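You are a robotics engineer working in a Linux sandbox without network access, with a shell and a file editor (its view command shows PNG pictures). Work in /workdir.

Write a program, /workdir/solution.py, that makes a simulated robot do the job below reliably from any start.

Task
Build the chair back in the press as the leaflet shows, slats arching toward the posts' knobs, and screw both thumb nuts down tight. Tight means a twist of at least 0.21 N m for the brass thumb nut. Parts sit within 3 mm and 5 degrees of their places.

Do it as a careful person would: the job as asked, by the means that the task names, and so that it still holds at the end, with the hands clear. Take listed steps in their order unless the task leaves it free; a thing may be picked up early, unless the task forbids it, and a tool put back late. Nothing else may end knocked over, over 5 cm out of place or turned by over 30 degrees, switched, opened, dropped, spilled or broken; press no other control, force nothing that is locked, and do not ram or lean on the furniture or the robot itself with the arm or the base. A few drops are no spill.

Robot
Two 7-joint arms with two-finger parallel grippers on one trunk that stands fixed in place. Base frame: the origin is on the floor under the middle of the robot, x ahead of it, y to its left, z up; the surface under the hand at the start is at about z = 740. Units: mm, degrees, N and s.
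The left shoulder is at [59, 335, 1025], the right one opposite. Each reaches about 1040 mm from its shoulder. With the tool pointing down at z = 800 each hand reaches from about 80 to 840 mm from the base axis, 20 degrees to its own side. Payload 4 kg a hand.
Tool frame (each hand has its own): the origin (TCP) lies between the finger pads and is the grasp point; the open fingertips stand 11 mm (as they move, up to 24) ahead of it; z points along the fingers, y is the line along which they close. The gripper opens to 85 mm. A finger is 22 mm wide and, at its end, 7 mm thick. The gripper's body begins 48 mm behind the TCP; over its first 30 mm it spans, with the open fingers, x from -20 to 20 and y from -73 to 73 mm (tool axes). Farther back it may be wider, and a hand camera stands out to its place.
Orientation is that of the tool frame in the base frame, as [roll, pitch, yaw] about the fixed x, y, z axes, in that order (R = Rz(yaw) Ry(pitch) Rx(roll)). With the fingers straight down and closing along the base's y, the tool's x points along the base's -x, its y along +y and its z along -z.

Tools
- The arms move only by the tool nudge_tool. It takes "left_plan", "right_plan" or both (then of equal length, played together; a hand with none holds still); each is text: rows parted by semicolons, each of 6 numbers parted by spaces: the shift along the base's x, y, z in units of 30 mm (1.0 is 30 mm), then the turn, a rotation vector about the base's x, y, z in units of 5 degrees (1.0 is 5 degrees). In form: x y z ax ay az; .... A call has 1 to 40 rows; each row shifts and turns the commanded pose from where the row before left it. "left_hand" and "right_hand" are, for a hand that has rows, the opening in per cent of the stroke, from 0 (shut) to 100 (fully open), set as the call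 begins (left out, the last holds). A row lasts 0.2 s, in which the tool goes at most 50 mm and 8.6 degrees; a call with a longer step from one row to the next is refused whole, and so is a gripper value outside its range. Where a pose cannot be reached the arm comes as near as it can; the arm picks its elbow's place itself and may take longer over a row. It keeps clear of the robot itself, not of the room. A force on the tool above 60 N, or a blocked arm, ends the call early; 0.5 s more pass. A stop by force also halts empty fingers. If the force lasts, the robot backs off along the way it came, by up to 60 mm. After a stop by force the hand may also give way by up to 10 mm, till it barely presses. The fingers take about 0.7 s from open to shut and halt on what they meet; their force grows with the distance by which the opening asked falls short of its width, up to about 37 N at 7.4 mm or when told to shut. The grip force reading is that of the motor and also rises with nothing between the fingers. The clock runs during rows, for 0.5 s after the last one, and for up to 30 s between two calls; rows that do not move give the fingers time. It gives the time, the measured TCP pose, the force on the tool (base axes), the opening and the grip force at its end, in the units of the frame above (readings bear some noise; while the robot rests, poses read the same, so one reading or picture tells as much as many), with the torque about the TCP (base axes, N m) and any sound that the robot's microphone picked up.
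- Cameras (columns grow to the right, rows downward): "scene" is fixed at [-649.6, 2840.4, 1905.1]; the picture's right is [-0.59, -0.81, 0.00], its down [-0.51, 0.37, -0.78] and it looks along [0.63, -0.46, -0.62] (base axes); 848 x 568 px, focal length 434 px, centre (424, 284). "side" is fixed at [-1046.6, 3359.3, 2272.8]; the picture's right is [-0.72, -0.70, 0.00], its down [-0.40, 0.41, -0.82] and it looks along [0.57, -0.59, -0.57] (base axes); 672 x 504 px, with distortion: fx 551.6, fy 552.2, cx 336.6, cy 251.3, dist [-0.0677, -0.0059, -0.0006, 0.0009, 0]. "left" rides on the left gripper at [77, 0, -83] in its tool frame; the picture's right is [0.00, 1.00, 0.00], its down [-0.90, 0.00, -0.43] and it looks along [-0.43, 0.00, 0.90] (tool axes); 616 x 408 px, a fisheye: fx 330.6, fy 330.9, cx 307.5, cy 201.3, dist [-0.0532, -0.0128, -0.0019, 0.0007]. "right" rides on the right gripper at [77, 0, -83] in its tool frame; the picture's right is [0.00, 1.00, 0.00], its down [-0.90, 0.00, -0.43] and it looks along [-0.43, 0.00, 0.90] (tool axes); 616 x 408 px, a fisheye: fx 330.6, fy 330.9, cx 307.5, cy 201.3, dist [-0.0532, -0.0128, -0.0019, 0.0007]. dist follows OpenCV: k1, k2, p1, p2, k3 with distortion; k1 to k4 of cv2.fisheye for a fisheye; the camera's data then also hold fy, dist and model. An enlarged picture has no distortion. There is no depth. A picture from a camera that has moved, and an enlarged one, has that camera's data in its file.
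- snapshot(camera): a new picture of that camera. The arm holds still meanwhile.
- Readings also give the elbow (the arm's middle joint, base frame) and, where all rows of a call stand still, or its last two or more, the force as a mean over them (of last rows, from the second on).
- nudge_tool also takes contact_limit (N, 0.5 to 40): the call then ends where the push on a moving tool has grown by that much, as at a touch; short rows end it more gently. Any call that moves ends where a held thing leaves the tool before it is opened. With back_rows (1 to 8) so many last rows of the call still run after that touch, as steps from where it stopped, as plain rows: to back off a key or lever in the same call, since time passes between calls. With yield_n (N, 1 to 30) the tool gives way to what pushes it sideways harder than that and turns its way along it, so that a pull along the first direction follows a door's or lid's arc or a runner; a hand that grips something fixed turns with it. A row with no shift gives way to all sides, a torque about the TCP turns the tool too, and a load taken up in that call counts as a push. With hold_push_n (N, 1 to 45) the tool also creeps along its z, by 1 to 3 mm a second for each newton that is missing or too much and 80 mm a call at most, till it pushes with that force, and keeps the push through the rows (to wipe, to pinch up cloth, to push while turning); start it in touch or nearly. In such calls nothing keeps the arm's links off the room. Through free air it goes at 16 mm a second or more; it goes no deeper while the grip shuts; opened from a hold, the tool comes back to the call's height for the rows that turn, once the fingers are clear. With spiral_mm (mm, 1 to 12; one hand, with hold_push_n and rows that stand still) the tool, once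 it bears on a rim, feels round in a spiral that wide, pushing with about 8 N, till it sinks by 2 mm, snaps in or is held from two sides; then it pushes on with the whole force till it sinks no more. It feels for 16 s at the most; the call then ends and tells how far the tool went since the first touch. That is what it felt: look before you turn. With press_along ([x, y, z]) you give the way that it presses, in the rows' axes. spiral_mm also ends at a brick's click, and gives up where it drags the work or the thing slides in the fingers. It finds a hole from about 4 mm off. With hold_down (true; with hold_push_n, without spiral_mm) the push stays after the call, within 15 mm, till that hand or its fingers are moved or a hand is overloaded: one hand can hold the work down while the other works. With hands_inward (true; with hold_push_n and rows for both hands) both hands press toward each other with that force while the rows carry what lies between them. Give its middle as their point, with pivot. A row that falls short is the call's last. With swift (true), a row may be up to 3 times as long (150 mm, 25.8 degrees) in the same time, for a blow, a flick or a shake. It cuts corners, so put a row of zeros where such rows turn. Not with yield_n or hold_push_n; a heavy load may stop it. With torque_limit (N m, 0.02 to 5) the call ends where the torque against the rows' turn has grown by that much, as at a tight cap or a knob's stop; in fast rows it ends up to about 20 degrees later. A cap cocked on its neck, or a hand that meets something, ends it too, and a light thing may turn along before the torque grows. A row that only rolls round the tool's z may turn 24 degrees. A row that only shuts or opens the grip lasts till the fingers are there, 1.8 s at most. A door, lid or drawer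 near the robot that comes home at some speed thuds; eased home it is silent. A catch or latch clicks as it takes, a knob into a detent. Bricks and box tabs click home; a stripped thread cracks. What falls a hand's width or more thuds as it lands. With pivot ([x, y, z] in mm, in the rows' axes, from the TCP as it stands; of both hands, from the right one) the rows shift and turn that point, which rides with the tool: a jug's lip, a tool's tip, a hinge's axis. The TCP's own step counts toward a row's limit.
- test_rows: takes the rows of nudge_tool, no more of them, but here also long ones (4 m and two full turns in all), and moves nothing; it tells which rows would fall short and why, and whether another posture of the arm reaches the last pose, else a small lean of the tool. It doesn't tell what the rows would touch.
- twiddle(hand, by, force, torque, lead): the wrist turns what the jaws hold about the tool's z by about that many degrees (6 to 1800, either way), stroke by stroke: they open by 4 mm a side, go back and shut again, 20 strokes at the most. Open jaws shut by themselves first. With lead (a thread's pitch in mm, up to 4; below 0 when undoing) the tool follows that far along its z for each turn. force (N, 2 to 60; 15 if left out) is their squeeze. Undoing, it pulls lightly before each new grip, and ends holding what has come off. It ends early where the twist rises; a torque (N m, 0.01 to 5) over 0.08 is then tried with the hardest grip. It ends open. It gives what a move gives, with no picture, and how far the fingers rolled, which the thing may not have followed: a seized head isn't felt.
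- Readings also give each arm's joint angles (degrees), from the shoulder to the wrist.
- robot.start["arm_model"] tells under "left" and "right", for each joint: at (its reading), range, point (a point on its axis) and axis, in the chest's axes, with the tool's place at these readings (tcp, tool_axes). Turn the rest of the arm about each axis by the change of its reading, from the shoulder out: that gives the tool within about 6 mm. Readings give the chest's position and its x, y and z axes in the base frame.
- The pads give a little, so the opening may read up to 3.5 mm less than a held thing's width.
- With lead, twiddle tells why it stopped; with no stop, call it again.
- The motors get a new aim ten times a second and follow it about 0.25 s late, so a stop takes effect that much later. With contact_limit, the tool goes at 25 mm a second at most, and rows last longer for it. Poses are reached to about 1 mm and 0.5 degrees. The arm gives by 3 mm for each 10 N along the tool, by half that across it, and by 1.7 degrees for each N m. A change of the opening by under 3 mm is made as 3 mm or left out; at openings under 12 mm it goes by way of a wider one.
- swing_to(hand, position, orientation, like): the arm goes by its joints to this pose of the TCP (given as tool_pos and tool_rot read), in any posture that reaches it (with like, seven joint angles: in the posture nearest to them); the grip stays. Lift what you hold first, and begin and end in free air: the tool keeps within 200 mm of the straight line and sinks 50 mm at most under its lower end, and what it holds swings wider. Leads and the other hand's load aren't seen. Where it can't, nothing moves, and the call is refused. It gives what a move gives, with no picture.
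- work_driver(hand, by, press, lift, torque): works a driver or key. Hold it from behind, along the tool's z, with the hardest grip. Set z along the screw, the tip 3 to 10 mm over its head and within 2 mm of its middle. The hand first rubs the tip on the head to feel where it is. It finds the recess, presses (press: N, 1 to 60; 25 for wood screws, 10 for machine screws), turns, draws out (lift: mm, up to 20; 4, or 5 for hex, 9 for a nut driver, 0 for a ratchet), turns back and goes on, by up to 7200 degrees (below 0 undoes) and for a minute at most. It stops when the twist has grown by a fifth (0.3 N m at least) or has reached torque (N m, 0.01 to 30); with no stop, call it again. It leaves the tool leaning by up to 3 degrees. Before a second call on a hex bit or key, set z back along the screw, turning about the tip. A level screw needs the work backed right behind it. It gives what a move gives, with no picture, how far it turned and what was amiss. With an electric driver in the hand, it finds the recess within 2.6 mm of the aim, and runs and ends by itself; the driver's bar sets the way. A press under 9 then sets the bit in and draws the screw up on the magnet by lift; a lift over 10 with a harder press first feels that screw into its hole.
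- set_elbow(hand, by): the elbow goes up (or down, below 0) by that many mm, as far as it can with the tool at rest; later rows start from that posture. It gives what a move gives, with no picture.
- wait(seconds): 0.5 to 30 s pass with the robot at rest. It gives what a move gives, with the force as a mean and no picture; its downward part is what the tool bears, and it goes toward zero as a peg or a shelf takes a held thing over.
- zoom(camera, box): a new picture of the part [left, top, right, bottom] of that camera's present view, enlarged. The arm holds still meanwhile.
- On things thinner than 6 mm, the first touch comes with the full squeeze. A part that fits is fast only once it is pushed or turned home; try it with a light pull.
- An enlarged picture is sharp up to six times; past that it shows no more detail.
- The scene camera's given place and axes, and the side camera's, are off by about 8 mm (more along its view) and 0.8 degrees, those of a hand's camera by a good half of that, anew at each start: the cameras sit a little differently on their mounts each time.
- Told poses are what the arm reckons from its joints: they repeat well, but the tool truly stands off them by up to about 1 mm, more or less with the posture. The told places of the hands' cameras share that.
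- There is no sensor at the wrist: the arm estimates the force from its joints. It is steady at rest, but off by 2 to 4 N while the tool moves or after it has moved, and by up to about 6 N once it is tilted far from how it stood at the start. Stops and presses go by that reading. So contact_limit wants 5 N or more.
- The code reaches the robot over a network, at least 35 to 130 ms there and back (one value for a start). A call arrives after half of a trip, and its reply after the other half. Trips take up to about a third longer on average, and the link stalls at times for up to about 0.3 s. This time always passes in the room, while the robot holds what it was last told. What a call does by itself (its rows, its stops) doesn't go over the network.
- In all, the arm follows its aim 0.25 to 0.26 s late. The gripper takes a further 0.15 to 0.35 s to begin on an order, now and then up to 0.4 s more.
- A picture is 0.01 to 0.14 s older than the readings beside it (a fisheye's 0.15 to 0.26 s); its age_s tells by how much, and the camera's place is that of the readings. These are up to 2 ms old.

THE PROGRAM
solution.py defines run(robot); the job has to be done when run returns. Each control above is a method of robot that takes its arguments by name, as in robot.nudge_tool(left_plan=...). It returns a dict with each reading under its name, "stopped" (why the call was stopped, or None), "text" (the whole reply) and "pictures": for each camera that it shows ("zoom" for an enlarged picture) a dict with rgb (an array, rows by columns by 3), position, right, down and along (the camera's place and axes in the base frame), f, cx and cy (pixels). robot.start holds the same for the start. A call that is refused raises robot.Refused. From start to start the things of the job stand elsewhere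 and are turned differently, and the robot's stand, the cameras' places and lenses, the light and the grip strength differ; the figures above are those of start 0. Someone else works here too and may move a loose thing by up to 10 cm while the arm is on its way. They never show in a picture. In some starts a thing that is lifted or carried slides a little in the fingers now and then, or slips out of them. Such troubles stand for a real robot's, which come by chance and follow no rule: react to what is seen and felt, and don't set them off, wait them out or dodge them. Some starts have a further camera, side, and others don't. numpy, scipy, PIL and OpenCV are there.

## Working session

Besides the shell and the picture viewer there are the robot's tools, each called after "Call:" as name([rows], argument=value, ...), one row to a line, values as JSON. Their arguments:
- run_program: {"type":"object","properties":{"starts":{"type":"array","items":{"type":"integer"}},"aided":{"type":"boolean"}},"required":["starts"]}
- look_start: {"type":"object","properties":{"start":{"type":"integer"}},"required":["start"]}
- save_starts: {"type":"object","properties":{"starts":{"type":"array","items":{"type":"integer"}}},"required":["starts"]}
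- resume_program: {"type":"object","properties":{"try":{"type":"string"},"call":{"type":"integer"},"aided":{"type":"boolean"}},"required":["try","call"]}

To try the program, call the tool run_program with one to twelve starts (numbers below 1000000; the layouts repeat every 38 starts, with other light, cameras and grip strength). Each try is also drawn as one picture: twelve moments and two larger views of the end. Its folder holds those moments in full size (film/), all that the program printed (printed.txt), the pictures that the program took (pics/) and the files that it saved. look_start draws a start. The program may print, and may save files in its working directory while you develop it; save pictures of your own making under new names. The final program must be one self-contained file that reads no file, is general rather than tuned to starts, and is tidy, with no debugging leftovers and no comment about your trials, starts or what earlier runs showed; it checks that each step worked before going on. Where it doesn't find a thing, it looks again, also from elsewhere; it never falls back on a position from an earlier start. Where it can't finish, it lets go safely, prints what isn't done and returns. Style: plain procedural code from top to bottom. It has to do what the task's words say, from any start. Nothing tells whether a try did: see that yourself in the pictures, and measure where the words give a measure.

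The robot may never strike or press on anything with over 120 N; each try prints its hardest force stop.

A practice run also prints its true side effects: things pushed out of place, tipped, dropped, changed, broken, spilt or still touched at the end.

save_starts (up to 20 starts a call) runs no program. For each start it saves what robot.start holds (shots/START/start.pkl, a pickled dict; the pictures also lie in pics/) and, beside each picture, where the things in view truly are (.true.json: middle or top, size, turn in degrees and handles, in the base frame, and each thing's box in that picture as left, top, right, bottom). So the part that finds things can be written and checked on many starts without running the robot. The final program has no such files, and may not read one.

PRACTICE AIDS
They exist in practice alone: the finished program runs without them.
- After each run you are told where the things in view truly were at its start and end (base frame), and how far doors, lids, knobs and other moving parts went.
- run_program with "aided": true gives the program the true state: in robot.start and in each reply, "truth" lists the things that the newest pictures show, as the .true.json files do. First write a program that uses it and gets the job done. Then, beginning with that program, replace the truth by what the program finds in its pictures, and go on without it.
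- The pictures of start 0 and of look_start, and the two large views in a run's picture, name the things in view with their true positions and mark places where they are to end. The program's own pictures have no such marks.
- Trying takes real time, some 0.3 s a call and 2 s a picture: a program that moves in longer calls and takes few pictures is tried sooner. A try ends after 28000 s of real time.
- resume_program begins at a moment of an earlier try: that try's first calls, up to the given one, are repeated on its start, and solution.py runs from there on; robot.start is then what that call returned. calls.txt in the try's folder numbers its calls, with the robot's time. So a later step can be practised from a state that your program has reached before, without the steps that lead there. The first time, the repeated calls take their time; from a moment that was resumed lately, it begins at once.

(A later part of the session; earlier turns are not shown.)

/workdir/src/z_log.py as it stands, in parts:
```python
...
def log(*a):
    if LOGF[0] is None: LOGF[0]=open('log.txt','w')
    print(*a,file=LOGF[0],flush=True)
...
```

```bash
cd /workdir; for s in 39 42 65 73 75 46; do echo "--- $s"; grep -E '!!|look_over|roll_over|plan_roll|dark_holes|goes_in False|SWING OFF|REFUSED|=== end|plan_stopover|plan_drag|hunt' runs/043_start$s/log.txt | cut -c1-170; grep -E 'look_for washer|sits washer' runs/043_start$s/log.txt | cut -c1-190 | tail -6; done
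```

```text
--- 39
  fit35 look_over post 0 r sure 0.40 ev 80 moved [0.8 0.  0.  0.  0.  0. ] -> (561.0 -47.2 754.0 y-90.2 t0.0) true post d[ 0.  -0.2  0. ] y-90.0 t0 [0.1s]
  fit36 look_over post 0 r sure 0.41 ev 77 moved [ 0.8 -0.2  0.   0.   0.   0. ] -> (561.0 -47.5 754.0 y-90.2 t90.0) true post d[-0.  -0.5  0. ] y-90.0 t0 [0.1s]
  fit37 look_over post 0 r sure 0.58 ev 92 moved [ 0.8  0.   0.  -0.  -0.   0. ] -> (561.0 -47.3 754.0 y-90.2 t180.0) true post d[-0.  -0.3  0. ] y-90.0 t0 [0.1s]
  fit38 look_over post 0 r sure 0.29 ev 46 moved [ 0.8 -0.2  0.   0.   0.   0. ] -> (561.0 -47.5 754.0 y-90.2 t90.0) true post d[-0.  -0.5  0. ] y-90.0 t0 [0.1s]
  fit39 look_over post 0 r sure 0.25 ev 23 moved [0.8 0.5 0.  0.  0.  0.1] -> (561.1 -12.7 754.0 y89.9 t0.0) true post d[ 0.1 34.3  0. ] y-90.0 t0 [0.1s]
  fit40 look_over post 0 r sure 0.14 ev 15 moved [ 0.8  4.4  0.  -0.  -0.   0.1] -> (561.1 -8.9 754.0 y89.9 t90.0) true post d[ 0.1 38.1  0. ] y-90.0 t0 [0.1s]
  fit41 look_over post 0 r sure 0.45 ev 65 moved [ 0.8  0.5  0.   0.  -0.   0.1] -> (561.1 -12.7 754.0 y89.9 t180.0) true post d[ 0.1 34.3  0. ] y-90.0 t0 [0.1s]
  fit42 look_over post 0 r sure 0.32 ev 55 moved [ 0.8 -2.9  0.  -0.  -0.   0.1] -> (561.1 -16.2 754.0 y89.9 t90.0) true post d[ 0.1 30.8  0. ] y-90.0 t0 [0.1s]
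 dark_holes 6 [0.0s]
 dark_holes 0 [0.0s]
 dark_holes 0 [0.0s]
 dark_holes 0 [0.0s]
 dark_holes 3 [0.0s]
 dark_holes 0 [0.0s]
 dark_holes 0 [0.0s]
 dark_holes 0 [0.0s]
  fit43 look_over post 0 r sure 0.39 ev 74 moved [ 0.7 -1.2  0.   0.   0.   0.2] -> (560.9 -48.5 754.0 y-90.0 t0.0) true post d[-0.1 -1.5  0. ] y-90.0 t0 [0.1s]
  fit44 look_over post 0 r sure 0.20 ev 9 moved [ 0.3 -1.4  0.   0.   0.   0.1] -> (560.4 -48.6 754.0 y-90.1 t90.0) true post d[-0.6 -1.6  0. ] y-90.0 t0 [0.1s]
  fit45 look_over post 0 r sure 0.48 ev 75 moved [ 0.2 -1.1  0.  -0.   0.   0.1] -> (560.4 -48.4 754.0 y-90.1 t180.0) true post d[-0.6 -1.4  0. ] y-90.0 t0 [0.1s]
  fit46 look_over post 0 r sure 0.34 ev 63 moved [ 0.2 -1.3  0.   0.   0.   0.1] -> (560.4 -48.6 754.0 y-90.1 t90.0) true post d[-0.6 -1.6  0. ] y-90.0 t0 [0.1s]
  fit47 look_over post 0 r sure 0.29 ev 13 moved [0. 0. 0. 0. 0. 0.] -> (560.3 -13.3 754.0 y89.8 t0.0) true post d[-0.7 33.7  0. ] y-90.0 t0 [0.1s]
  fit48 look_over post 0 r sure 0.26 ev 37 moved [ 0.1 -2.5  0.  -0.  -0.   0. ] -> (560.4 -15.7 754.0 y89.8 t90.0) true post d[-0.6 31.3  0. ] y-90.0 t0 [0.1s]
  fit49 look_over post 0 r sure 0.49 ev 55 moved [ 0.1 -0.   0.   0.   0.   0. ] -> (560.4 -13.3 754.0 y89.8 t180.0) true post d[-0.6 33.7  0. ] y-90.0 t0 [0.1s]
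  fit50 look_over post 0 r sure 0.15 ev -16 moved [ 0.1 -3.7  0.  -0.  -0.   0. ] -> (560.4 -16.9 754.0 y89.8 t90.0) true post d[-0.6 30.1  0. ] y-90.0 t0 [0.1s]
 dark_holes 6 [0.0s]
 dark_holes 0 [0.0s]
 dark_holes 0 [0.0s]
 dark_holes 0 [0.0s]
 dark_holes 3 [0.0s]
 dark_holes 0 [0.0s]
 dark_holes 0 [0.0s]
 dark_holes 0 [0.0s]
 look_over (560.2 -47.3 754.0 y-90.2 t0.0) up [0. 0. 1.] true post d[-0.8 -0.3  0. ] y-90.0 t0 [16.1s]
  fit51 look_over post 1 r sure 0.53 ev 50 moved [ 0.4  1.   0.  -0.   0.  -0. ] -> (624.0 -101.2 754.0 y-91.2 t180.0) true post d[ 0.  -0.2  0. ] y-91.0 t180 [0.1s]
  fit52 look_over post 1 r sure 0.15 ev -15 moved [0.6 4.2 0.  0.  0.  0. ] -> (624.1 -98.0 754.0 y-91.2 t90.0) true post d[0.1 3.  0. ] y-91.0 t180 [0.1s]
  fit53 look_over post 1 r sure 0.24 ev -14 moved [ 0.5  1.   0.  -0.   0.  -0. ] -> (624.0 -101.2 754.0 y-91.2 t0.0) true post d[ 0.  -0.2  0. ] y-91.0 t180 [0.1s]
  fit54 look_over post 1 r sure 0.31 ev 34 moved [ 0.4  0.5  0.   0.   0.  -0. ] -> (624.0 -101.6 754.0 y-91.2 t90.0) true post d[-0.  -0.6  0. ] y-91.0 t180 [0.1s]
  fit55 look_over post 1 r sure 0.37 ev 21 moved [0.5 1.2 0.  0.  0.  0. ] -> (624.8 -67.0 754.0 y88.8 t180.0) true post d[ 0.8 34.   0. ] y-91.0 t180 [0.1s]
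  fit56 look_over post 1 r sure 0.21 ev 9 moved [ 0.6  4.3  0.  -0.   0.   0. ] -> (624.9 -63.9 754.0 y88.8 t90.0) true post d[ 0.9 37.1  0. ] y-91.0 t180 [0.1s]
  fit57 look_over post 1 r sure 0.16 ev -42 moved [ 0.5  1.1  0.  -0.   0.   0. ] -> (624.8 -67.0 754.0 y88.8 t0.0) true post d[ 0.8 34.   0. ] y-91.0 t180 [0.1s]
  fit58 look_over post 1 r sure 0.16 ev -20 moved [ 0.6  4.3  0.  -0.  -0.   0. ] -> (624.9 -63.9 754.0 y88.8 t90.0) true post d[ 0.9 37.1  0. ] y-91.0 t180 [0.1s]
 dark_holes 0 [0.0s]
 dark_holes 0 [0.0s]
 dark_holes 0 [0.0s]
 dark_holes 0 [0.0s]
 dark_holes 0 [0.0s]
 dark_holes 0 [0.0s]
 dark_holes 0 [0.0s]
 dark_holes 0 [0.0s]
  fit59 look_over post 1 rr sure 0.55 ev 108 moved [ 0.  -0.2  0.   0.   0.   0.1] -> (623.6 -102.3 754.0 y-91.1 t180.0) true post d[-0.4 -1.3  0. ] y-91.0 t180 [0.1s]
  fit60 look_over post 1 rr sure 0.39 ev 95 moved [ 0.  -0.   0.   0.  -0.   0.1] -> (623.6 -102.2 754.0 y-91.1 t90.0) true post d[-0.4 -1.2  0. ] y-91.0 t180 [0.1s]
  fit61 look_over post 1 rr sure 0.25 ev 45 moved [ 0.  -0.2  0.   0.  -0.   0.1] -> (623.6 -102.3 754.0 y-91.1 t0.0) true post d[-0.4 -1.3  0. ] y-91.0 t180 [0.1s]
  fit62 look_over post 1 rr sure 0.24 ev 54 moved [ 0.  -0.   0.   0.   0.   0.1] -> (623.6 -102.2 754.0 y-91.1 t90.0) true post d[-0.4 -1.2  0. ] y-91.0 t180 [0.1s]
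  fit63 look_over post 1 rr sure 0.50 ev 83 moved [-0.1  1.1  0.   0.   0.   0. ] -> (624.2 -67.1 754.0 y88.8 t180.0) true post d[ 0.2 33.9  0. ] y-91.0 t180 [0.1s]
  fit64 look_over post 1 rr sure 0.21 ev 31 moved [-0.1 -2.3  0.  -0.  -0.   0. ] -> (624.1 -70.4 754.0 y88.8 t90.0) true post d[ 0.1 30.6  0. ] y-91.0 t180 [0.1s]
  fit65 look_over post 1 rr sure 0.24 ev 21 moved [-0.1  1.1  0.  -0.   0.   0. ] -> (624.2 -67.1 754.0 y88.8 t0.0) true post d[ 0.2 33.9  0. ] y-91.0 t180 [0.1s]
  fit66 look_over post 1 rr sure 0.33 ev 70 moved [-0.1 -2.2  0.   0.   0.   0. ] -> (624.1 -70.4 754.0 y88.8 t90.0) true post d[ 0.1 30.6  0. ] y-91.0 t180 [0.1s]
 dark_holes 0 [0.0s]
 dark_holes 0 [0.0s]
 dark_holes 0 [0.0s]
 dark_holes 0 [0.0s]
 dark_holes 0 [0.0s]
 dark_holes 0 [0.0s]
 dark_holes 0 [0.0s]
 dark_holes 0 [0.0s]
 look_over (623.6 -102.2 754.0 y-91.2 t180.0) up [-0.  0. -1.] true post d[-0.4 -1.2  0. ] y-91.0 t180 [17.5s]
 plan_roll none [2.0s]
 plan_roll none [1.5s]
 plan_roll none [1.6s]
 plan_roll none [2.6s]
 plan_roll none [1.7s]
 plan_roll none [1.6s]
 plan_roll left(515.9 243.3 756.3 y-90.9 t45.0) [2.0s]
 plan_stopover (503.4 243.5 754.0 y-90.9 t0.0) [33.9s]
 plan_roll left(515.9 243.3 756.3 y-90.9 t45.0) [1.9s]
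  !! roll_over raised Trouble('the post is not where it was')
  !! build raised Trouble('the post is not where it was')
  fit74 look_over post 0 l sure 0.54 ev 142 moved [ 0.1  0.6  0.   0.   0.  -0. ] -> (504.1 243.8 754.0 y-91.2 t0.0) true post d[ 0.1 -0.2  0. ] y-91.0 t0 [0.1s]
  fit75 look_over post 0 l sure 0.41 ev 99 moved [ 0.1 -0.9  0.  -0.   0.  -0. ] -> (504.0 242.3 754.0 y-91.2 t90.0) true post d[ 0.  -1.7  0. ] y-91.0 t0 [0.1s]
  fit76 look_over post 0 l sure 0.62 ev 115 moved [ 0.1 -0.8  0.  -0.   0.  -0. ] -> (504.0 242.5 754.0 y-91.2 t180.0) true post d[ 0.  -1.5  0. ] y-91.0 t0 [0.1s]
  fit77 look_over post 0 l sure 0.29 ev 71 moved [ 0.1 -0.9  0.   0.   0.  -0. ] -> (504.0 242.3 754.0 y-91.2 t90.0) true post d[ 0.  -1.7  0. ] y-91.0 t0 [0.1s]
  fit78 look_over post 0 l sure 0.27 ev 48 moved [ 0.2  0.3  0.   0.   0.  -0. ] -> (504.8 277.5 754.0 y88.8 t0.0) true post d[ 0.8 33.5  0. ] y-91.0 t0 [0.1s]
  fit79 look_over post 0 l sure 0.24 ev 47 moved [ 0.1 -4.1  0.  -0.  -0.  -0. ] -> (504.7 273.1 754.0 y88.8 t90.0) true post d[ 0.7 29.1  0. ] y-91.0 t0 [0.1s]
  fit80 look_over post 0 l sure 0.42 ev 82 moved [ 0.2  0.4  0.   0.   0.  -0. ] -> (504.8 277.6 754.0 y88.8 t180.0) true post d[ 0.8 33.6  0. ] y-91.0 t0 [0.1s]
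  fit81 look_over post 0 l sure 0.31 ev 73 moved [ 0.1 -2.9  0.   0.  -0.  -0. ] -> (504.7 274.3 754.0 y88.8 t90.0) true post d[ 0.7 30.3  0. ] y-91.0 t0 [0.1s]
 dark_holes 6 [0.0s]
 dark_holes 0 [0.0s]
 dark_holes 0 [0.0s]
 dark_holes 0 [0.0s]
 dark_holes 3 [0.0s]
 dark_holes 0 [0.0s]
 dark_holes 0 [0.0s]
 dark_holes 0 [0.0s]
  fit82 look_over post 0 l sure 0.53 ev 154 moved [0.7 0.2 0.  0.  0.  0.1] -> (504.6 243.5 754.0 y-91.1 t0.0) true post d[ 0.6 -0.5  0. ] y-91.0 t0 [0.1s]
  fit83 look_over post 0 l sure 0.26 ev 67 moved [ 0.6 -0.3  0.  -0.   0.   0.1] -> (504.5 242.9 754.0 y-91.1 t90.0) true post d[ 0.5 -1.1  0. ] y-91.0 t0 [0.1s]
  fit84 look_over post 0 l sure 0.58 ev 126 moved [ 0.6  0.2  0.  -0.   0.   0.1] -> (504.5 243.4 754.0 y-91.1 t180.0) true post d[ 0.5 -0.6  0. ] y-91.0 t0 [0.1s]
  fit85 look_over post 0 l sure 0.44 ev 111 moved [ 0.6 -0.3  0.   0.   0.   0.1] -> (504.5 242.9 754.0 y-91.1 t90.0) true post d[ 0.5 -1.1  0. ] y-91.0 t0 [0.1s]
  fit86 look_over post 0 l sure 0.31 ev 60 moved [0.5 0.8 0.  0.  0.  0.1] -> (505.1 278.0 754.0 y88.9 t0.0) true post d[ 1.1 34.   0. ] y-91.0 t0 [0.1s]
  fit87 look_over post 0 l sure 0.17 ev 69 moved [0.6 1.6 0.  0.  0.  0.1] -> (505.2 278.8 754.0 y88.9 t90.0) true post d[ 1.2 34.8  0. ] y-91.0 t0 [0.1s]
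  fit88 look_over post 0 l sure 0.49 ev 95 moved [ 0.6  0.8  0.  -0.  -0.   0. ] -> (505.2 278.0 754.0 y88.9 t180.0) true post d[ 1.2 34.   0. ] y-91.0 t0 [0.1s]
  fit89 look_over post 0 l sure 0.16 ev 27 moved [ 0.6  3.5  0.   0.  -0.   0.1] -> (505.2 280.7 754.0 y88.9 t90.0) true post d[ 1.2 36.7  0. ] y-91.0 t0 [0.1s]
 dark_holes 6 [0.0s]
 dark_holes 0 [0.0s]
 dark_holes 0 [0.0s]
 dark_holes 0 [0.0s]
 dark_holes 3 [0.0s]
 dark_holes 0 [0.0s]
 dark_holes 0 [0.0s]
 dark_holes 0 [0.0s]
 look_over (503.9 243.2 754.0 y-91.1 t0.0) up [0. 0. 1.] true post d[-0.1 -0.8  0. ] y-91.0 t0 [14.7s]
 plan_roll left(516.5 243.0 756.3 y-91.1 t45.0) [2.1s]
  !! roll_over raised Trouble('the post is not where it was')
  !! build raised Trouble('the post is not where it was')
  fit95 look_over post 0 ll sure 0.66 ev 197 moved [-0.1  0.4  0.   0.   0.   0. ] -> (504.5 243.6 754.0 y-91.2 t0.0) true post d[ 0.5 -0.4  0. ] y-91.0 t0 [0.1s]
  fit96 look_over post 0 ll sure 0.41 ev 116 moved [-0.1 -0.7  0.  -0.   0.  -0. ] -> (504.5 242.4 754.0 y-91.2 t90.0) true post d[ 0.5 -1.6  0. ] y-91.0 t0 [0.1s]
  fit97 look_over post 0 ll sure 0.61 ev 133 moved [-0.1 -0.5  0.  -0.  -0.  -0. ] -> (504.5 242.6 754.0 y-91.2 t180.0) true post d[ 0.5 -1.4  0. ] y-91.0 t0 [0.1s]
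  fit98 look_over post 0 ll sure 0.29 ev 93 moved [-0.1 -0.7  0.  -0.   0.  -0. ] -> (504.5 242.4 754.0 y-91.2 t90.0) true post d[ 0.5 -1.6  0. ] y-91.0 t0 [0.1s]
  fit99 look_over post 0 ll sure 0.33 ev 79 moved [-0.1  0.1  0.   0.   0.   0. ] -> (505.3 277.3 754.0 y88.8 t0.0) true post d[ 1.3 33.3  0. ] y-91.0 t0 [0.1s]
  fit100 look_over post 0 ll sure 0.24 ev 68 moved [-0.2 -4.5  0.   0.  -0.   0. ] -> (505.2 272.7 754.0 y88.8 t90.0) true post d[ 1.2 28.7  0. ] y-91.0 t0 [0.1s]
  fit101 look_over post 0 ll sure 0.50 ev 103 moved [-0.1  0.1  0.   0.  -0.   0. ] -> (505.3 277.3 754.0 y88.8 t180.0) true post d[ 1.3 33.3  0. ] y-91.0 t0 [0.1s]
  fit102 look_over post 0 ll sure 0.26 ev 86 moved [-0.2 -2.5  0.  -0.   0.   0. ] -> (505.2 274.7 754.0 y88.8 t90.0) true post d[ 1.2 30.7  0. ] y-91.0 t0 [0.1s]
 dark_holes 6 [0.0s]
 dark_holes 0 [0.0s]
 dark_holes 0 [0.0s]
 dark_holes 0 [0.0s]
 dark_holes 3 [0.0s]
 dark_holes 0 [0.0s]
 dark_holes 0 [0.0s]
 dark_holes 0 [0.0s]
  fit103 look_over post 0 ll sure 0.70 ev 218 moved [-0.3  1.   0.   0.   0.   0.1] -> (504.3 244.2 754.0 y-91.2 t0.0) true post d[0.3 0.2 0. ] y-91.0 t0 [0.1s]
  fit104 look_over post 0 ll sure 0.24 ev 66 moved [-0.3  0.5  0.   0.   0.   0.1] -> (504.3 243.7 754.0 y-91.2 t90.0) true post d[ 0.3 -0.3  0. ] y-91.0 t0 [0.1s]
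  fit105 look_over post 0 ll sure 0.72 ev 143 moved [-0.3  0.6  0.  -0.   0.   0.1] -> (504.3 243.8 754.0 y-91.2 t180.0) true post d[ 0.3 -0.2  0. ] y-91.0 t0 [0.1s]
  fit106 look_over post 0 ll sure 0.41 ev 117 moved [-0.3  0.5  0.   0.   0.   0.1] -> (504.3 243.7 754.0 y-91.2 t90.0) true post d[ 0.3 -0.3  0. ] y-91.0 t0 [0.1s]
  fit107 look_over post 0 ll sure 0.36 ev 80 moved [-0.4  0.8  0.   0.   0.   0.1] -> (505.0 278.0 754.0 y88.8 t0.0) true post d[ 1. 34.  0.] y-91.0 t0 [0.1s]
  fit108 look_over post 0 ll sure 0.32 ev 89 moved [-0.4 -2.1  0.  -0.   0.   0. ] -> (504.9 275.1 754.0 y88.8 t90.0) true post d[ 0.9 31.1  0. ] y-91.0 t0 [0.1s]
  fit109 look_over post 0 ll sure 0.54 ev 106 moved [-0.4  0.8  0.  -0.   0.   0.1] -> (505.0 278.0 754.0 y88.8 t180.0) true post d[ 1. 34.  0.] y-91.0 t0 [0.1s]
  fit110 look_over post 0 ll sure 0.18 ev 46 moved [-0.4 -2.1  0.   0.   0.   0. ] -> (504.9 275.1 754.0 y88.8 t90.0) true post d[ 0.9 31.1  0. ] y-91.0 t0 [0.1s]
 dark_holes 6 [0.0s]
 dark_holes 0 [0.0s]
 dark_holes 0 [0.0s]
 dark_holes 0 [0.0s]
 dark_holes 3 [0.0s]
 dark_holes 0 [0.0s]
 dark_holes 0 [0.0s]
 dark_holes 0 [0.0s]
 look_over (504.7 243.2 754.0 y-91.2 t0.0) up [0. 0. 1.] true post d[ 0.7 -0.8  0. ] y-91.0 t0 [19.6s]
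 plan_roll left(517.2 242.9 756.3 y-91.2 t45.0) [2.0s]
 roll_over  [43.1s]
 plan_roll right(636.1 -102.4 756.3 y-91.2 t135.0) [1.8s]
 roll_over  [39.5s]
=== end clock 1578 real 2461
 sits washer 0 True [-0.4 -0.   0.1  0.3 -0.1 -0.1] [0.0s]
 sits washer 1 False [ -17.   -63.4 -211.     0.     0.    76.6] [0.0s]
 sits washer 1 True [ 0.4  0.4 -2.   0.  -0.4  0.1] [0.0s]
  fit286 look_for washer 1 r sure 0.72 ev 32 moved [ 0.1 -0.5  0.6 -0.1  0.3 -0. ] -> (802.8 -280.1 968.1 y14.8 t0.3) true washer d[-0.2 -0.1  1.1] y-76.0 t0 [0.0s]
  fit287 look_for washer 1 r sure 0.72 ev 32 moved [ 0.1 -0.5  1.  -0.1  0.2 -0. ] -> (802.8 -280.1 968.5 y14.8 t0.2) true washer d[-0.2 -0.1  1.5] y-76.0 t0 [0.0s]
 sits washer 1 True [ 0.1 -0.5  0.6 -0.1  0.3 -0. ] [0.0s]
--- 42
  fit37 look_over post 0 r sure 0.58 ev 137 moved [-0.   0.4  0.  -0.  -0.  -0.1] -> (593.3 -48.2 754.0 y-90.8 t180.0) true post d[ 0.3 -1.2  0. ] y-91.0 t180 [0.1s]
  fit38 look_over post 0 r sure 0.30 ev 83 moved [-0.   0.3  0.   0.   0.  -0.1] -> (593.3 -48.4 754.0 y-90.8 t90.0) true post d[ 0.3 -1.4  0. ] y-91.0 t180 [0.1s]
  fit39 look_over post 0 r sure 0.31 ev 75 moved [-0.   0.4  0.  -0.  -0.  -0.1] -> (593.3 -48.2 754.0 y-90.8 t0.0) true post d[ 0.3 -1.2  0. ] y-91.0 t180 [0.1s]
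  fit40 look_over post 0 r sure 0.40 ev 111 moved [-0.   0.3  0.  -0.   0.  -0.1] -> (593.3 -48.3 754.0 y-90.8 t90.0) true post d[ 0.3 -1.3  0. ] y-91.0 t180 [0.1s]
  fit41 look_over post 0 r sure 0.43 ev 98 moved [ 0.   0.6  0.   0.   0.  -0.1] -> (593.8 -14.0 754.0 y89.2 t180.0) true post d[ 0.8 33.   0. ] y-91.0 t180 [0.1s]
  fit42 look_over post 0 r sure 0.27 ev 82 moved [-0.  -2.3  0.  -0.   0.  -0.1] -> (593.8 -16.9 754.0 y89.2 t90.0) true post d[ 0.8 30.1  0. ] y-91.0 t180 [0.1s]
  fit43 look_over post 0 r sure 0.20 ev 36 moved [ 0.   0.6  0.  -0.  -0.  -0.1] -> (593.8 -14.0 754.0 y89.2 t0.0) true post d[ 0.8 33.   0. ] y-91.0 t180 [0.1s]
  fit44 look_over post 0 r sure 0.21 ev 52 moved [-0.  -4.2  0.  -0.  -0.  -0.1] -> (593.7 -18.8 754.0 y89.2 t90.0) true post d[ 0.7 28.2  0. ] y-91.0 t180 [0.1s]
 dark_holes 0 [0.0s]
 dark_holes 0 [0.0s]
 dark_holes 0 [0.0s]
 dark_holes 0 [0.0s]
 dark_holes 0 [0.0s]
 dark_holes 0 [0.0s]
 dark_holes 0 [0.0s]
 dark_holes 0 [0.0s]
< truncated lines 177-413 >
...754.0 y-90.2 t180.0) true post d[0.  1.1 0. ] y-90.0 t0 [0.1s]
  fit38 look_over post 0 l sure 0.30 ev 64 moved [ 0.8  0.4  0.   0.   0.  -0. ] -> (456.0 90.4 754.0 y-90.2 t90.0) true post d[-0.   0.4  0. ] y-90.0 t0 [0.1s]
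  fit39 look_over post 0 l sure 0.28 ev 45 moved [0.8 1.7 0.  0.  0.  0. ] -> (456.1 125.6 754.0 y89.8 t0.0) true post d[ 0.1 35.6  0. ] y-90.0 t0 [0.1s]
  fit40 look_over post 0 l sure 0.16 ev 29 moved [ 0.8  5.   0.  -0.  -0.  -0. ] -> (456.2 128.9 754.0 y89.8 t90.0) true post d[ 0.2 38.9  0. ] y-90.0 t0 [0.1s]
  fit41 look_over post 0 l sure 0.50 ev 84 moved [ 0.8  1.7  0.   0.   0.  -0. ] -> (456.2 125.6 754.0 y89.8 t180.0) true post d[ 0.2 35.6  0. ] y-90.0 t0 [0.1s]
  fit42 look_over post 0 l sure 0.18 ev 60 moved [ 0.8 -1.1  0.  -0.  -0.   0. ] -> (456.2 122.8 754.0 y89.8 t90.0) true post d[ 0.2 32.8  0. ] y-90.0 t0 [0.1s]
 dark_holes 6 [0.0s]
 dark_holes 0 [0.0s]
 dark_holes 0 [0.0s]
 dark_holes 0 [0.0s]
 dark_holes 3 [0.0s]
 dark_holes 0 [0.0s]
 dark_holes 0 [0.0s]
 dark_holes 0 [0.0s]
  SWING OFF left [ 46.   2.   6. 111.   2.  66.  90.] [ 31.   2. -10. 111.   3.  66.  89.]
  SWING OFF left [ 46.   2.   6. 111.   2.  66.  90.] [ 31.   2. -10. 111.   3.  66.  89.]
  SWING OFF left [ 46.   2.   6. 111.   2.  66.  90.] [ 31.   2. -10. 111.   3.  66.  89.]
  SWING OFF left [ 46.   2.   6. 111.   2.  66.  90.] [ 31.   2. -10. 111.   3.  66.  89.]
  SWING OFF left [ 46.   2.   6. 111.   2.  66.  90.] [ 31.   2. -10. 111.   3.  66.  89.]
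 look_over (455.2 89.9 754.0 y-90.2 t0.0) up [0. 0. 1.] true post d[-0.8 -0.1  0. ] y-90.0 t0 [20.7s]
  fit43 look_over post 1 r sure 0.55 ev 109 moved [ 0.8  0.6  0.  -0.   0.   0.1] -> (513.9 -40.5 754.0 y-90.5 t180.0) true post d[ 0.9 -0.5  0. ] y-90.0 t180 [0.1s]
  fit44 look_over post 1 r sure 0.30 ev 68 moved [ 0.8  0.5  0.   0.  -0.   0.1] -> (513.9 -40.6 754.0 y-90.5 t90.0) true post d[ 0.9 -0.6  0. ] y-90.0 t180 [0.1s]
  fit45 look_over post 1 r sure 0.27 ev 45 moved [ 0.8  0.6  0.  -0.  -0.   0.1] -> (513.9 -40.5 754.0 y-90.5 t0.0) true post d[ 0.9 -0.5  0. ] y-90.0 t180 [0.1s]
  fit46 look_over post 1 r sure 0.43 ev 97 moved [ 0.8  0.5  0.  -0.  -0.   0.1] -> (513.9 -40.6 754.0 y-90.5 t90.0) true post d[ 0.9 -0.6  0. ] y-90.0 t180 [0.1s]
  fit47 look_over post 1 r sure 0.40 ev 79 moved [ 0.8  1.5  0.   0.  -0.   0.1] -> (514.2 -5.7 754.0 y89.5 t180.0) true post d[ 1.2 34.3  0. ] y-90.0 t180 [0.1s]
  fit48 look_over post 1 r sure 0.28 ev 67 moved [ 0.7 -1.9  0.  -0.  -0.   0.1] -> (514.2 -9.0 754.0 y89.5 t90.0) true post d[ 1.2 31.   0. ] y-90.0 t180 [0.1s]
  fit49 look_over post 1 r sure 0.19 ev 16 moved [0.8 1.5 0.  0.  0.  0.1] -> (514.2 -5.6 754.0 y89.5 t0.0) true post d[ 1.2 34.4  0. ] y-90.0 t180 [0.1s]
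  fit50 look_over post 1 r sure 0.13 ev 35 moved [0.8 5.  0.  0.  0.  0.1] -> (514.2 -2.1 754.0 y89.5 t90.0) true post d[ 1.2 37.9  0. ] y-90.0 t180 [0.1s]
 dark_holes 0 [0.0s]
 dark_holes 0 [0.0s]
 dark_holes 0 [0.0s]
 dark_holes 0 [0.0s]
 dark_holes 0 [0.0s]
 dark_holes 0 [0.0s]
 dark_holes 0 [0.0s]
 dark_holes 0 [0.0s]
  fit51 look_over post 1 r sure 0.59 ev 113 moved [1.4 1.4 0.  0.  0.  0.1] -> (514.4 -39.7 754.0 y-90.5 t180.0) true post d[1.4 0.3 0. ] y-90.0 t180 [0.1s]
  fit52 look_over post 1 r sure 0.34 ev 94 moved [ 1.4  1.2  0.  -0.  -0.   0.1] -> (514.5 -40.0 754.0 y-90.5 t90.0) true post d[1.5 0.  0. ] y-90.0 t180 [0.1s]
  fit53 look_over post 1 r sure 0.31 ev 50 moved [ 1.4  1.4  0.  -0.   0.   0.1] -> (514.4 -39.7 754.0 y-90.5 t0.0) true post d[1.4 0.3 0. ] y-90.0 t180 [0.1s]
  fit54 look_over post 1 r sure 0.25 ev 63 moved [ 1.4  1.2  0.  -0.  -0.   0.1] -> (514.5 -40.0 754.0 y-90.5 t90.0) true post d[1.5 0.  0. ] y-90.0 t180 [0.1s]
  fit55 look_over post 1 r sure 0.46 ev 81 moved [ 1.3  1.7  0.   0.  -0.   0.1] -> (514.7 -5.4 754.0 y89.5 t180.0) true post d[ 1.7 34.6  0. ] y-90.0 t180 [0.1s]
  fit56 look_over post 1 r sure 0.29 ev 48 moved [ 1.3 -1.3  0.   0.   0.   0.1] -> (514.7 -8.5 754.0 y89.5 t90.0) true post d[ 1.7 31.5  0. ] y-90.0 t180 [0.1s]
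  fit57 look_over post 1 r sure 0.22 ev 18 moved [1.3 1.7 0.  0.  0.  0.1] -> (514.7 -5.4 754.0 y89.5 t0.0) true post d[ 1.7 34.6  0. ] y-90.0 t180 [0.1s]
  fit58 look_over post 1 r sure 0.40 ev 78 moved [ 1.3 -1.4  0.   0.  -0.   0.1] -> (514.7 -8.5 754.0 y89.5 t90.0) true post d[ 1.7 31.5  0. ] y-90.0 t180 [0.1s]
 dark_holes 0 [0.0s]
 dark_holes 0 [0.0s]
 dark_holes 0 [0.0s]
 dark_holes 0 [0.0s]
 dark_holes 0 [0.0s]
 dark_holes 0 [0.0s]
 dark_holes 0 [0.0s]
 dark_holes 0 [0.0s]
 look_over (513.1 -41.1 754.0 y-90.6 t180.0) up [-0.  0. -1.] true post d[ 0.1 -1.1  0. ] y-90.0 t180 [21.3s]
 hunt (704.1 2.0 920.2 y-90.3 t176.1) [20.4s]
  fit188 look_over post 1 l sure 0.37 ev 14 moved [-0.3  1.3  0.   0.   0.  -0.2] -> (703.8 3.3 920.2 y-90.5 t176.1) true post d[0.8 0.3 0.2] y-90.0 t180 [0.1s]
  fit189 look_over post 1 l sure 0.33 ev -3 moved [-0.1  0.7  0.  -0.   0.   0.2] -> (704.0 2.7 920.2 y-90.1 t86.2) true post d[ 1.  -0.3  0.2] y-90.0 t180 [0.1s]
  fit190 look_over post 1 l sure 0.22 ev -51 moved [-0.3  1.3  0.  -0.  -0.  -0.2] -> (703.8 3.3 920.2 y-90.5 t3.9) true post d[0.8 0.3 0.2] y-90.0 t180 [0.1s]
  fit191 look_over post 1 l sure 0.23 ev -28 moved [ 0.2 -2.6  0.  -0.   0.  -0. ] -> (704.3 -0.6 920.2 y-90.3 t93.8) true post d[ 1.3 -3.6  0.2] y-90.0 t180 [0.1s]
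  fit192 look_over post 1 l sure 0.20 ev -34 moved [ 0.2  1.5  0.  -0.   0.  -0. ] -> (704.4 37.6 920.3 y89.7 t176.1) true post d[ 1.4 34.6  0.3] y-90.0 t180 [0.1s]
  fit193 look_over post 1 l sure 0.20 ev -36 moved [ 0.2 -0.1  0.   0.   0.   0. ] -> (704.5 35.9 920.3 y89.8 t93.8) true post d[ 1.5 32.9  0.3] y-90.0 t180 [0.1s]
  fit194 look_over post 1 l sure 0.13 ev -96 moved [ 0.2  1.5  0.   0.   0.  -0. ] -> (704.4 37.6 920.3 y89.7 t3.9) true post d[ 1.4 34.6  0.3] y-90.0 t180 [0.1s]
  fit195 look_over post 1 l sure 0.27 ev 17 moved [-0.6 -0.3  0.  -0.   0.  -0.1] -> (703.6 35.7 920.3 y89.6 t86.2) true post d[ 0.6 32.7  0.3] y-90.0 t180 [0.1s]
 dark_holes 0 [0.0s]
 dark_holes 0 [0.0s]
 dark_holes 0 [0.0s]
 dark_holes 0 [0.0s]
 dark_holes 0 [0.0s]
 dark_holes 0 [0.0s]
 dark_holes 0 [0.0s]
 dark_holes 0 [0.0s]
  fit196 look_over post 1 ll sure 0.45 ev 35 moved [-0.1  0.9  0.   0.  -0.  -0.1] -> (704.1 3.0 920.2 y-90.3 t176.1) true post d[ 1.1 -0.   0.2] y-90.0 t180 [0.1s]
  fit197 look_over post 1 ll sure 0.41 ev 33 moved [-0.1  0.9  0.  -0.   0.  -0.1] -> (704.0 3.0 920.2 y-90.3 t86.2) true post d[ 1.  -0.   0.2] y-90.0 t180 [0.1s]
  fit198 look_over post 1 ll sure 0.22 ev -25 moved [-0.1  0.9  0.   0.   0.  -0.1] -> (704.1 3.0 920.2 y-90.3 t3.9) true post d[ 1.1 -0.   0.2] y-90.0 t180 [0.1s]
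  fit199 look_over post 1 ll sure 0.28 ev 3 moved [-0.1  0.9  0.  -0.   0.  -0.1] -> (704.0 3.0 920.2 y-90.3 t93.8) true post d[ 1.  -0.   0.2] y-90.0 t180 [0.1s]
  fit200 look_over post 1 ll sure 0.25 ev -12 moved [ 0.1 -0.3  0.  -0.  -0.   0. ] -> (704.4 35.7 920.3 y89.8 t176.1) true post d[ 1.4 32.7  0.3] y-90.0 t180 [0.1s]
  fit201 look_over post 1 ll sure 0.18 ev -39 moved [ 0.1 -2.8  0.  -0.   0.   0.1] -> (704.3 33.2 920.3 y89.8 t93.8) true post d[ 1.3 30.2  0.3] y-90.0 t180 [0.1s]
  fit202 look_over post 1 ll sure 0.11 ev -71 moved [0.1 3.2 0.  0.  0.  0.1] -> (704.4 39.3 920.3 y89.8 t3.9) true post d[ 1.4 36.3  0.3] y-90.0 t180 [0.1s]
  fit203 look_over post 1 ll sure 0.25 ev -10 moved [ 0.1 -2.8  0.  -0.   0.   0.1] -> (704.3 33.2 920.3 y89.8 t86.2) true post d[ 1.3 30.2  0.3] y-90.0 t180 [0.1s]
 dark_holes 0 [0.0s]
 dark_holes 0 [0.0s]
 dark_holes 0 [0.0s]
 dark_holes 0 [0.0s]
 dark_holes 0 [0.0s]
 dark_holes 0 [0.0s]
 dark_holes 0 [0.0s]
 dark_holes 0 [0.0s]
 look_over (704.1 2.0 920.2 y-90.3 t176.1) up [ 0.1  0.  -1. ] true post d[ 1.1 -1.   0.2] y-90.0 t180 [21.4s]
=== end clock 1320 real 2235
 sits washer 0 True [-0.6 -0.1  0.2  0.4 -0.1 -0.1] [0.0s]
 sits washer 1 False [ -17.8 -162.3 -211.     0.     0.   -75.4] [0.0s]
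 sits washer 1 True [-0.   0.1 -1.9  0.  -0.9 -0.1] [0.0s]
  fit282 look_for washer 1 r sure 0.84 ev 42 moved [-0.4 -1.1  0.8 -0.1 -0.2  0. ] -> (703.3 -230.5 968.3 y14.9 t0.2) true washer d[0.3 0.5 1.3] y-43.0 t0 [0.0s]
  fit283 look_for washer 1 r sure 0.84 ev 42 moved [-0.3 -1.1  1.2 -0.1 -0.2  0. ] -> (703.3 -230.5 968.7 y14.9 t0.3) true washer d[0.3 0.5 1.7] y-43.0 t0 [0.0s]
 sits washer 1 True [-0.4 -1.1  0.8 -0.1 -0.2  0. ] [0.0s]
--- 46
  fit31 look_over post 0 r sure 0.65 ev 115 moved [-0.3 -1.   0.   0.  -0.  -0.1] -> (440.4 -76.5 754.0 y-88.7 t180.0) true post d[ 0.4 -1.5  0. ] y-89.0 t180 [0.1s]
  fit32 look_over post 0 r sure 0.17 ev 39 moved [-0.3  2.2  0.  -0.  -0.  -0. ] -> (440.4 -73.3 754.0 y-88.7 t90.0) true post d[0.4 1.7 0. ] y-89.0 t180 [0.1s]
  fit33 look_over post 0 r sure 0.29 ev 52 moved [-0.3 -1.   0.  -0.  -0.  -0.1] -> (440.5 -76.5 754.0 y-88.7 t0.0) true post d[ 0.5 -1.5  0. ] y-89.0 t180 [0.1s]
  fit34 look_over post 0 r sure 0.41 ev 90 moved [-0.3 -1.2  0.   0.  -0.  -0.1] -> (440.5 -76.7 754.0 y-88.7 t90.0) true post d[ 0.5 -1.7  0. ] y-89.0 t180 [0.1s]
  fit35 look_over post 0 r sure 0.49 ev 85 moved [-0.2 -0.7  0.  -0.   0.  -0. ] -> (439.7 -42.2 754.0 y91.3 t180.0) true post d[-0.3 32.8  0. ] y-89.0 t180 [0.1s]
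  fit36 look_over post 0 r sure 0.23 ev 63 moved [-0.3  2.3  0.  -0.  -0.  -0. ] -> (439.6 -39.2 754.0 y91.3 t90.0) true post d[-0.4 35.8  0. ] y-89.0 t180 [0.1s]
  fit37 look_over post 0 r sure 0.22 ev 23 moved [-0.2 -0.7  0.  -0.  -0.  -0. ] -> (439.7 -42.2 754.0 y91.3 t0.0) true post d[-0.3 32.8  0. ] y-89.0 t180 [0.2s]
  fit38 look_over post 0 r sure 0.16 ev 31 moved [-0.3  2.2  0.   0.   0.  -0. ] -> (439.6 -39.3 754.0 y91.3 t90.0) true post d[-0.4 35.7  0. ] y-89.0 t180 [0.2s]
 dark_holes 0 [0.0s]
 dark_holes 0 [0.0s]
 dark_holes 0 [0.0s]
 dark_holes 0 [0.0s]
 dark_holes 0 [0.0s]
 dark_holes 0 [0.0s]
 dark_holes 0 [0.0s]
 dark_holes 0 [0.0s]
  fit39 look_over post 0 rr sure 0.73 ev 135 moved [ 0.2  0.4  0.   0.  -0.   0. ] -> (440.9 -75.1 754.0 y-88.6 t180.0) true post d[ 0.9 -0.1  0. ] y-89.0 t180 [0.1s]
  fit40 look_over post 0 rr sure 0.36 ev 116 moved [ 0.2 -0.5  0.  -0.  -0.   0.1] -> (441.0 -76.0 754.0 y-88.6 t90.0) true post d[ 1. -1.  0.] y-89.0 t180 [0.1s]
  fit41 look_over post 0 rr sure 0.34 ev 74 moved [0.2 0.3 0.  0.  0.  0. ] -> (440.9 -75.2 754.0 y-88.6 t0.0) true post d[ 0.9 -0.2  0. ] y-89.0 t180 [0.2s]
  fit42 look_over post 0 rr sure 0.18 ev 50 moved [ 0.3 -2.3  0.   0.   0.   0. ] -> (441.0 -77.8 754.0 y-88.6 t90.0) true post d[ 1.  -2.8  0. ] y-89.0 t180 [0.1s]
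  fit43 look_over post 0 rr sure 0.57 ev 109 moved [ 0.2  0.5  0.  -0.   0.   0. ] -> (440.1 -41.0 754.0 y91.4 t180.0) true post d[ 0.1 34.   0. ] y-89.0 t180 [0.1s]
  fit44 look_over post 0 rr sure 0.15 ev 35 moved [ 0.2 -2.3  0.   0.   0.   0. ] -> (440.1 -43.8 754.0 y91.4 t90.0) true post d[ 0.1 31.2  0. ] y-89.0 t180 [0.1s]
  fit45 look_over post 0 rr sure 0.28 ev 46 moved [0.2 0.5 0.  0.  0.  0. ] -> (440.1 -41.0 754.0 y91.4 t0.0) true post d[ 0.1 34.   0. ] y-89.0 t180 [0.1s]
  fit46 look_over post 0 rr sure 0.28 ev 88 moved [ 0.2 -2.3  0.  -0.  -0.   0. ] -> (440.2 -43.8 754.0 y91.4 t90.0) true post d[ 0.2 31.2  0. ] y-89.0 t180 [0.1s]
 dark_holes 0 [0.0s]
 dark_holes 0 [0.0s]
 dark_holes 0 [0.0s]
 dark_holes 0 [0.0s]
 dark_holes 0 [0.0s]
 dark_holes 0 [0.0s]
 dark_holes 0 [0.0s]
 dark_holes 0 [0.0s]
 look_over (440.7 -75.5 754.0 y-88.6 t180.0) up [-0. -0. -1.] true post d[ 0.7 -0.5  0. ] y-89.0 t180 [22.7s]
  fit47 look_over post 1 r sure 0.65 ev 129 moved [-0.3 -0.9  0.   0.  -0.  -0.1] -> (370.5 -22.6 754.0 y-88.6 t180.0) true post d[ 0.5 -1.6  0. ] y-88.0 t0 [0.1s]
  fit48 look_over post 1 r sure 0.19 ev 51 moved [-0.3 -1.1  0.  -0.  -0.  -0.1] -> (370.5 -22.9 754.0 y-88.6 t90.0) true post d[ 0.5 -1.9  0. ] y-88.0 t0 [0.1s]
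  fit49 look_over post 1 r sure 0.56 ev 181 moved [-0.3 -0.3  0.  -0.   0.  -0.1] -> (370.4 -22.1 754.0 y-88.6 t0.0) true post d[ 0.4 -1.1  0. ] y-88.0 t0 [0.1s]
  fit50 look_over post 1 r sure 0.36 ev 106 moved [-0.3 -1.1  0.  -0.   0.  -0.1] -> (370.5 -22.9 754.0 y-88.6 t90.0) true post d[ 0.5 -1.9  0. ] y-88.0 t0 [0.1s]
  fit51 look_over post 1 r sure 0.43 ev 95 moved [-0.2 -0.6  0.  -0.  -0.  -0.1] -> (369.6 11.7 754.0 y91.4 t180.0) true post d[-0.4 32.7  0. ] y-88.0 t0 [0.1s]
  fit52 look_over post 1 r sure 0.26 ev 81 moved [-0.1 -3.9  0.  -0.   0.  -0.1] -> (369.7 8.4 754.0 y91.4 t90.0) true post d[-0.3 29.4  0. ] y-88.0 t0 [0.1s]
  fit53 look_over post 1 r sure 0.21 ev 51 moved [-0.2 -2.2  0.  -0.   0.  -0.1] -> (369.7 10.0 754.0 y91.4 t0.0) true post d[-0.3 31.   0. ] y-88.0 t0 [0.1s]
  fit54 look_over post 1 r sure 0.14 ev 24 moved [-0.1 -5.5  0.   0.  -0.  -0.1] -> (369.8 6.7 754.0 y91.4 t90.0) true post d[-0.2 27.7  0. ] y-88.0 t0 [0.1s]
 dark_holes 0 [0.0s]
 dark_holes 0 [0.0s]
 dark_holes 6 [0.0s]
 dark_holes 0 [0.0s]
 dark_holes 0 [0.0s]
 dark_holes 0 [0.0s]
 dark_holes 4 [0.0s]
 dark_holes 0 [0.0s]
  fit55 look_over post 1 rr sure 0.54 ev 120 moved [0.8 0.1 0.  0.  0.  0. ] -> (371.5 -21.6 754.0 y-88.4 t180.0) true post d[ 1.5 -0.6  0. ] y-88.0 t0 [0.1s]
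  fit56 look_over post 1 rr sure 0.39 ev 109 moved [ 0.8  0.   0.  -0.  -0.   0. ] -> (371.5 -21.7 754.0 y-88.4 t90.0) true post d[ 1.5 -0.7  0. ] y-88.0 t0 [0.1s]
  fit57 look_over post 1 rr sure 0.66 ev 177 moved [0.8 1.1 0.  0.  0.  0. ] -> (371.5 -20.6 754.0 y-88.4 t0.0) true post d[1.5 0.4 0. ] y-88.0 t0 [0.1s]
  fit58 look_over post 1 rr sure 0.23 ev 64 moved [ 0.8  0.   0.  -0.  -0.   0. ] -> (371.5 -21.7 754.0 y-88.4 t90.0) true post d[ 1.5 -0.7  0. ] y-88.0 t0 [0.1s]
  fit59 look_over post 1 rr sure 0.46 ev 93 moved [ 0.7  1.4  0.  -0.   0.   0. ] -> (370.6 13.6 754.0 y91.6 t180.0) true post d[ 0.6 34.6  0. ] y-88.0 t0 [0.1s]
  fit60 look_over post 1 rr sure 0.13 ev 38 moved [ 0.8 -2.8  0.   0.   0.   0. ] -> (370.7 9.4 754.0 y91.6 t90.0) true post d[ 0.7 30.4  0. ] y-88.0 t0 [0.1s]
  fit61 look_over post 1 rr sure 0.31 ev 64 moved [ 0.7  1.3  0.   0.  -0.   0. ] -> (370.5 13.5 754.0 y91.6 t0.0) true post d[ 0.5 34.5  0. ] y-88.0 t0 [0.1s]
  fit62 look_over post 1 rr sure 0.26 ev 77 moved [ 0.8 -1.4  0.   0.   0.   0. ] -> (370.6 10.8 754.0 y91.6 t90.0) true post d[ 0.6 31.8  0. ] y-88.0 t0 [0.1s]
 dark_holes 0 [0.0s]
 dark_holes 0 [0.0s]
 dark_holes 6 [0.0s]
 dark_holes 0 [0.0s]
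 dark_holes 0 [0.0s]
 dark_holes 0 [0.0s]
 dark_holes 3 [0.0s]
 dark_holes 0 [0.0s]
 look_over (370.8 -21.7 754.0 y-88.5 t0.0) up [0. 0. 1.] true post d[ 0.8 -0.7  0. ] y-88.0 t0 [19.3s]
=== end clock 1276 real 2199
 sits washer 1 True [ 0.5  0.  -0.1  0.  -0.1 -0.1] [0.0s]
 sits washer 0 False [ -58.4  -88.7 -211.     0.     0.   -88. ] [0.0s]
 sits washer 0 True [ 0.5 -0.1 -1.7 -0.  -0.5 -0.1] [0.0s]
  fit221 look_for washer 0 r sure 0.93 ev 52 moved [-0.4 -0.3  0.5 -0.   0.4  0.1] -> (602.4 -330.7 968.1 y0.1 t0.4) true washer d[-0.6 -0.7  1.1] y-63.0 t0 [0.0s]
  fit222 look_for washer 0 r sure 0.92 ev 52 moved [-0.3 -0.3  0.8 -0.1  0.2  0.1] -> (602.5 -330.7 968.3 y0.1 t0.2) true washer d[-0.5 -0.7  1.3] y-63.0 t0 [0.0s]
 sits washer 0 True [-0.4 -0.3  0.5 -0.   0.4  0.1] [0.0s]
```

```bash
cd /workdir && cat > sm.sh <<'E'
#!/bin/bash
# sm.sh RUN [starts] : notable events
r=$(printf %03d $1); shift
for d in $(if [ $# -gt 0 ]; then for s in "$@"; do echo runs/${r}_start$s; done; else ls -d runs/${r}_*; fi); do echo "--- $d"
grep -E '^  !! build|^ (roll_over|goes_in False|plan_stopover|plan_drag|hunt|free_hand)|SWING OFF|REFUSED|=== end|Error|^ audit .*XX' $d/log.txt | sed 's/ \[[0-9.]*s\]$//' | cut -c1-${W:-130} | uniq -c | sed 's/^ *1 //' | head -${N:-25}; done
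E
chmod +x sm.sh; ./sm.sh 43; ls runs/043_start39 | grep -v pkl; grep -B3 '!! roll_over' runs/043_start39/log.txt | grep fit | cut -c1-190; for n in $(grep -B1 '!! roll_over' runs/043_start39/log.txt | grep -o 'fit[0-9]*' | tr -d fit); do A="$A 43:39:$n"; done; python3 fv.py $A
```

```text
--- runs/043_start39
 plan_stopover (503.4 243.5 754.0 y-90.9 t0.0)
      2   !! build raised Trouble('the post is not where it was')
      2  roll_over 
=== end clock 1578 real 2461
--- runs/043_start42
 plan_stopover none
 plan_drag right (864.7 -461.6 797.0 y-15.0 t140.0) [-19.8  19.8   0. ]
 plan_stopover none
 plan_drag right (859.4 -449.4 798.2 y0.0 t160.0) [-27.05   7.25   0.  ]
 plan_stopover none
 plan_drag right (841.5 -444.2 798.2 y-15.0 t160.0) [-14.49   3.88   0.  ]
  !! build raised Trouble('the nut slipped out of the fingers')
 free_hand 
 hunt (507.9 -468.6 748.8 y-90.8 t0.8)
=== end clock 1503 real 2386
--- runs/043_start46
=== end clock 1276 real 2199
--- runs/043_start65
  !! build raised Trouble('stopped (left hand): the held thing left the tool; the commanded pose is now the measured one')
 free_hand 
 hunt (572.6 -238.1 754.0 y10.6 t90.0)
 hunt (702.0 88.7 935.7 y89.7 t0.6)
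 plan_stopover (478.4 -10.4 754.0 y55.5 t90.0)
=== end clock 1343 real 2304
--- runs/043_start73
  !! build raised Trouble('stopped (left hand): the held thing left the tool; the commanded pose is now the measured one')
 free_hand 
 hunt (477.9 -249.6 747.5 y-98.8 t180.0)
 plan_stopover (576.5 7.7 755.5 y148.8 t90.0)
=== end clock 1439 real 2400
--- runs/043_start75
      5   SWING OFF left [ 46.   2.   6. 111.   2.  66.  90.] [ 31.   2. -10. 111.   3.  66.  89.]
 hunt (704.1 2.0 920.2 y-90.3 t176.1)
=== end clock 1320 real 2235
calls.txt
film
film.png
log.txt
pics
printed.txt
solution.py
  fit69 still_there post 0 r sure 0.37 ev 72 moved [ 1.4  1.5  0.   0.   0.  -0.1] -> (504.8 245.0 754.0 y-91.0 t0.0) true post d[0.8 1.  0. ] y-91.0 t0 [0.1s]
  fit90 still_there post 0 r sure 0.34 ev 77 moved [1.  2.9 0.  0.  0.  0.1] -> (504.9 246.1 754.0 y-91.1 t0.0) true post d[0.9 2.1 0. ] y-91.0 t0 [0.1s]
```

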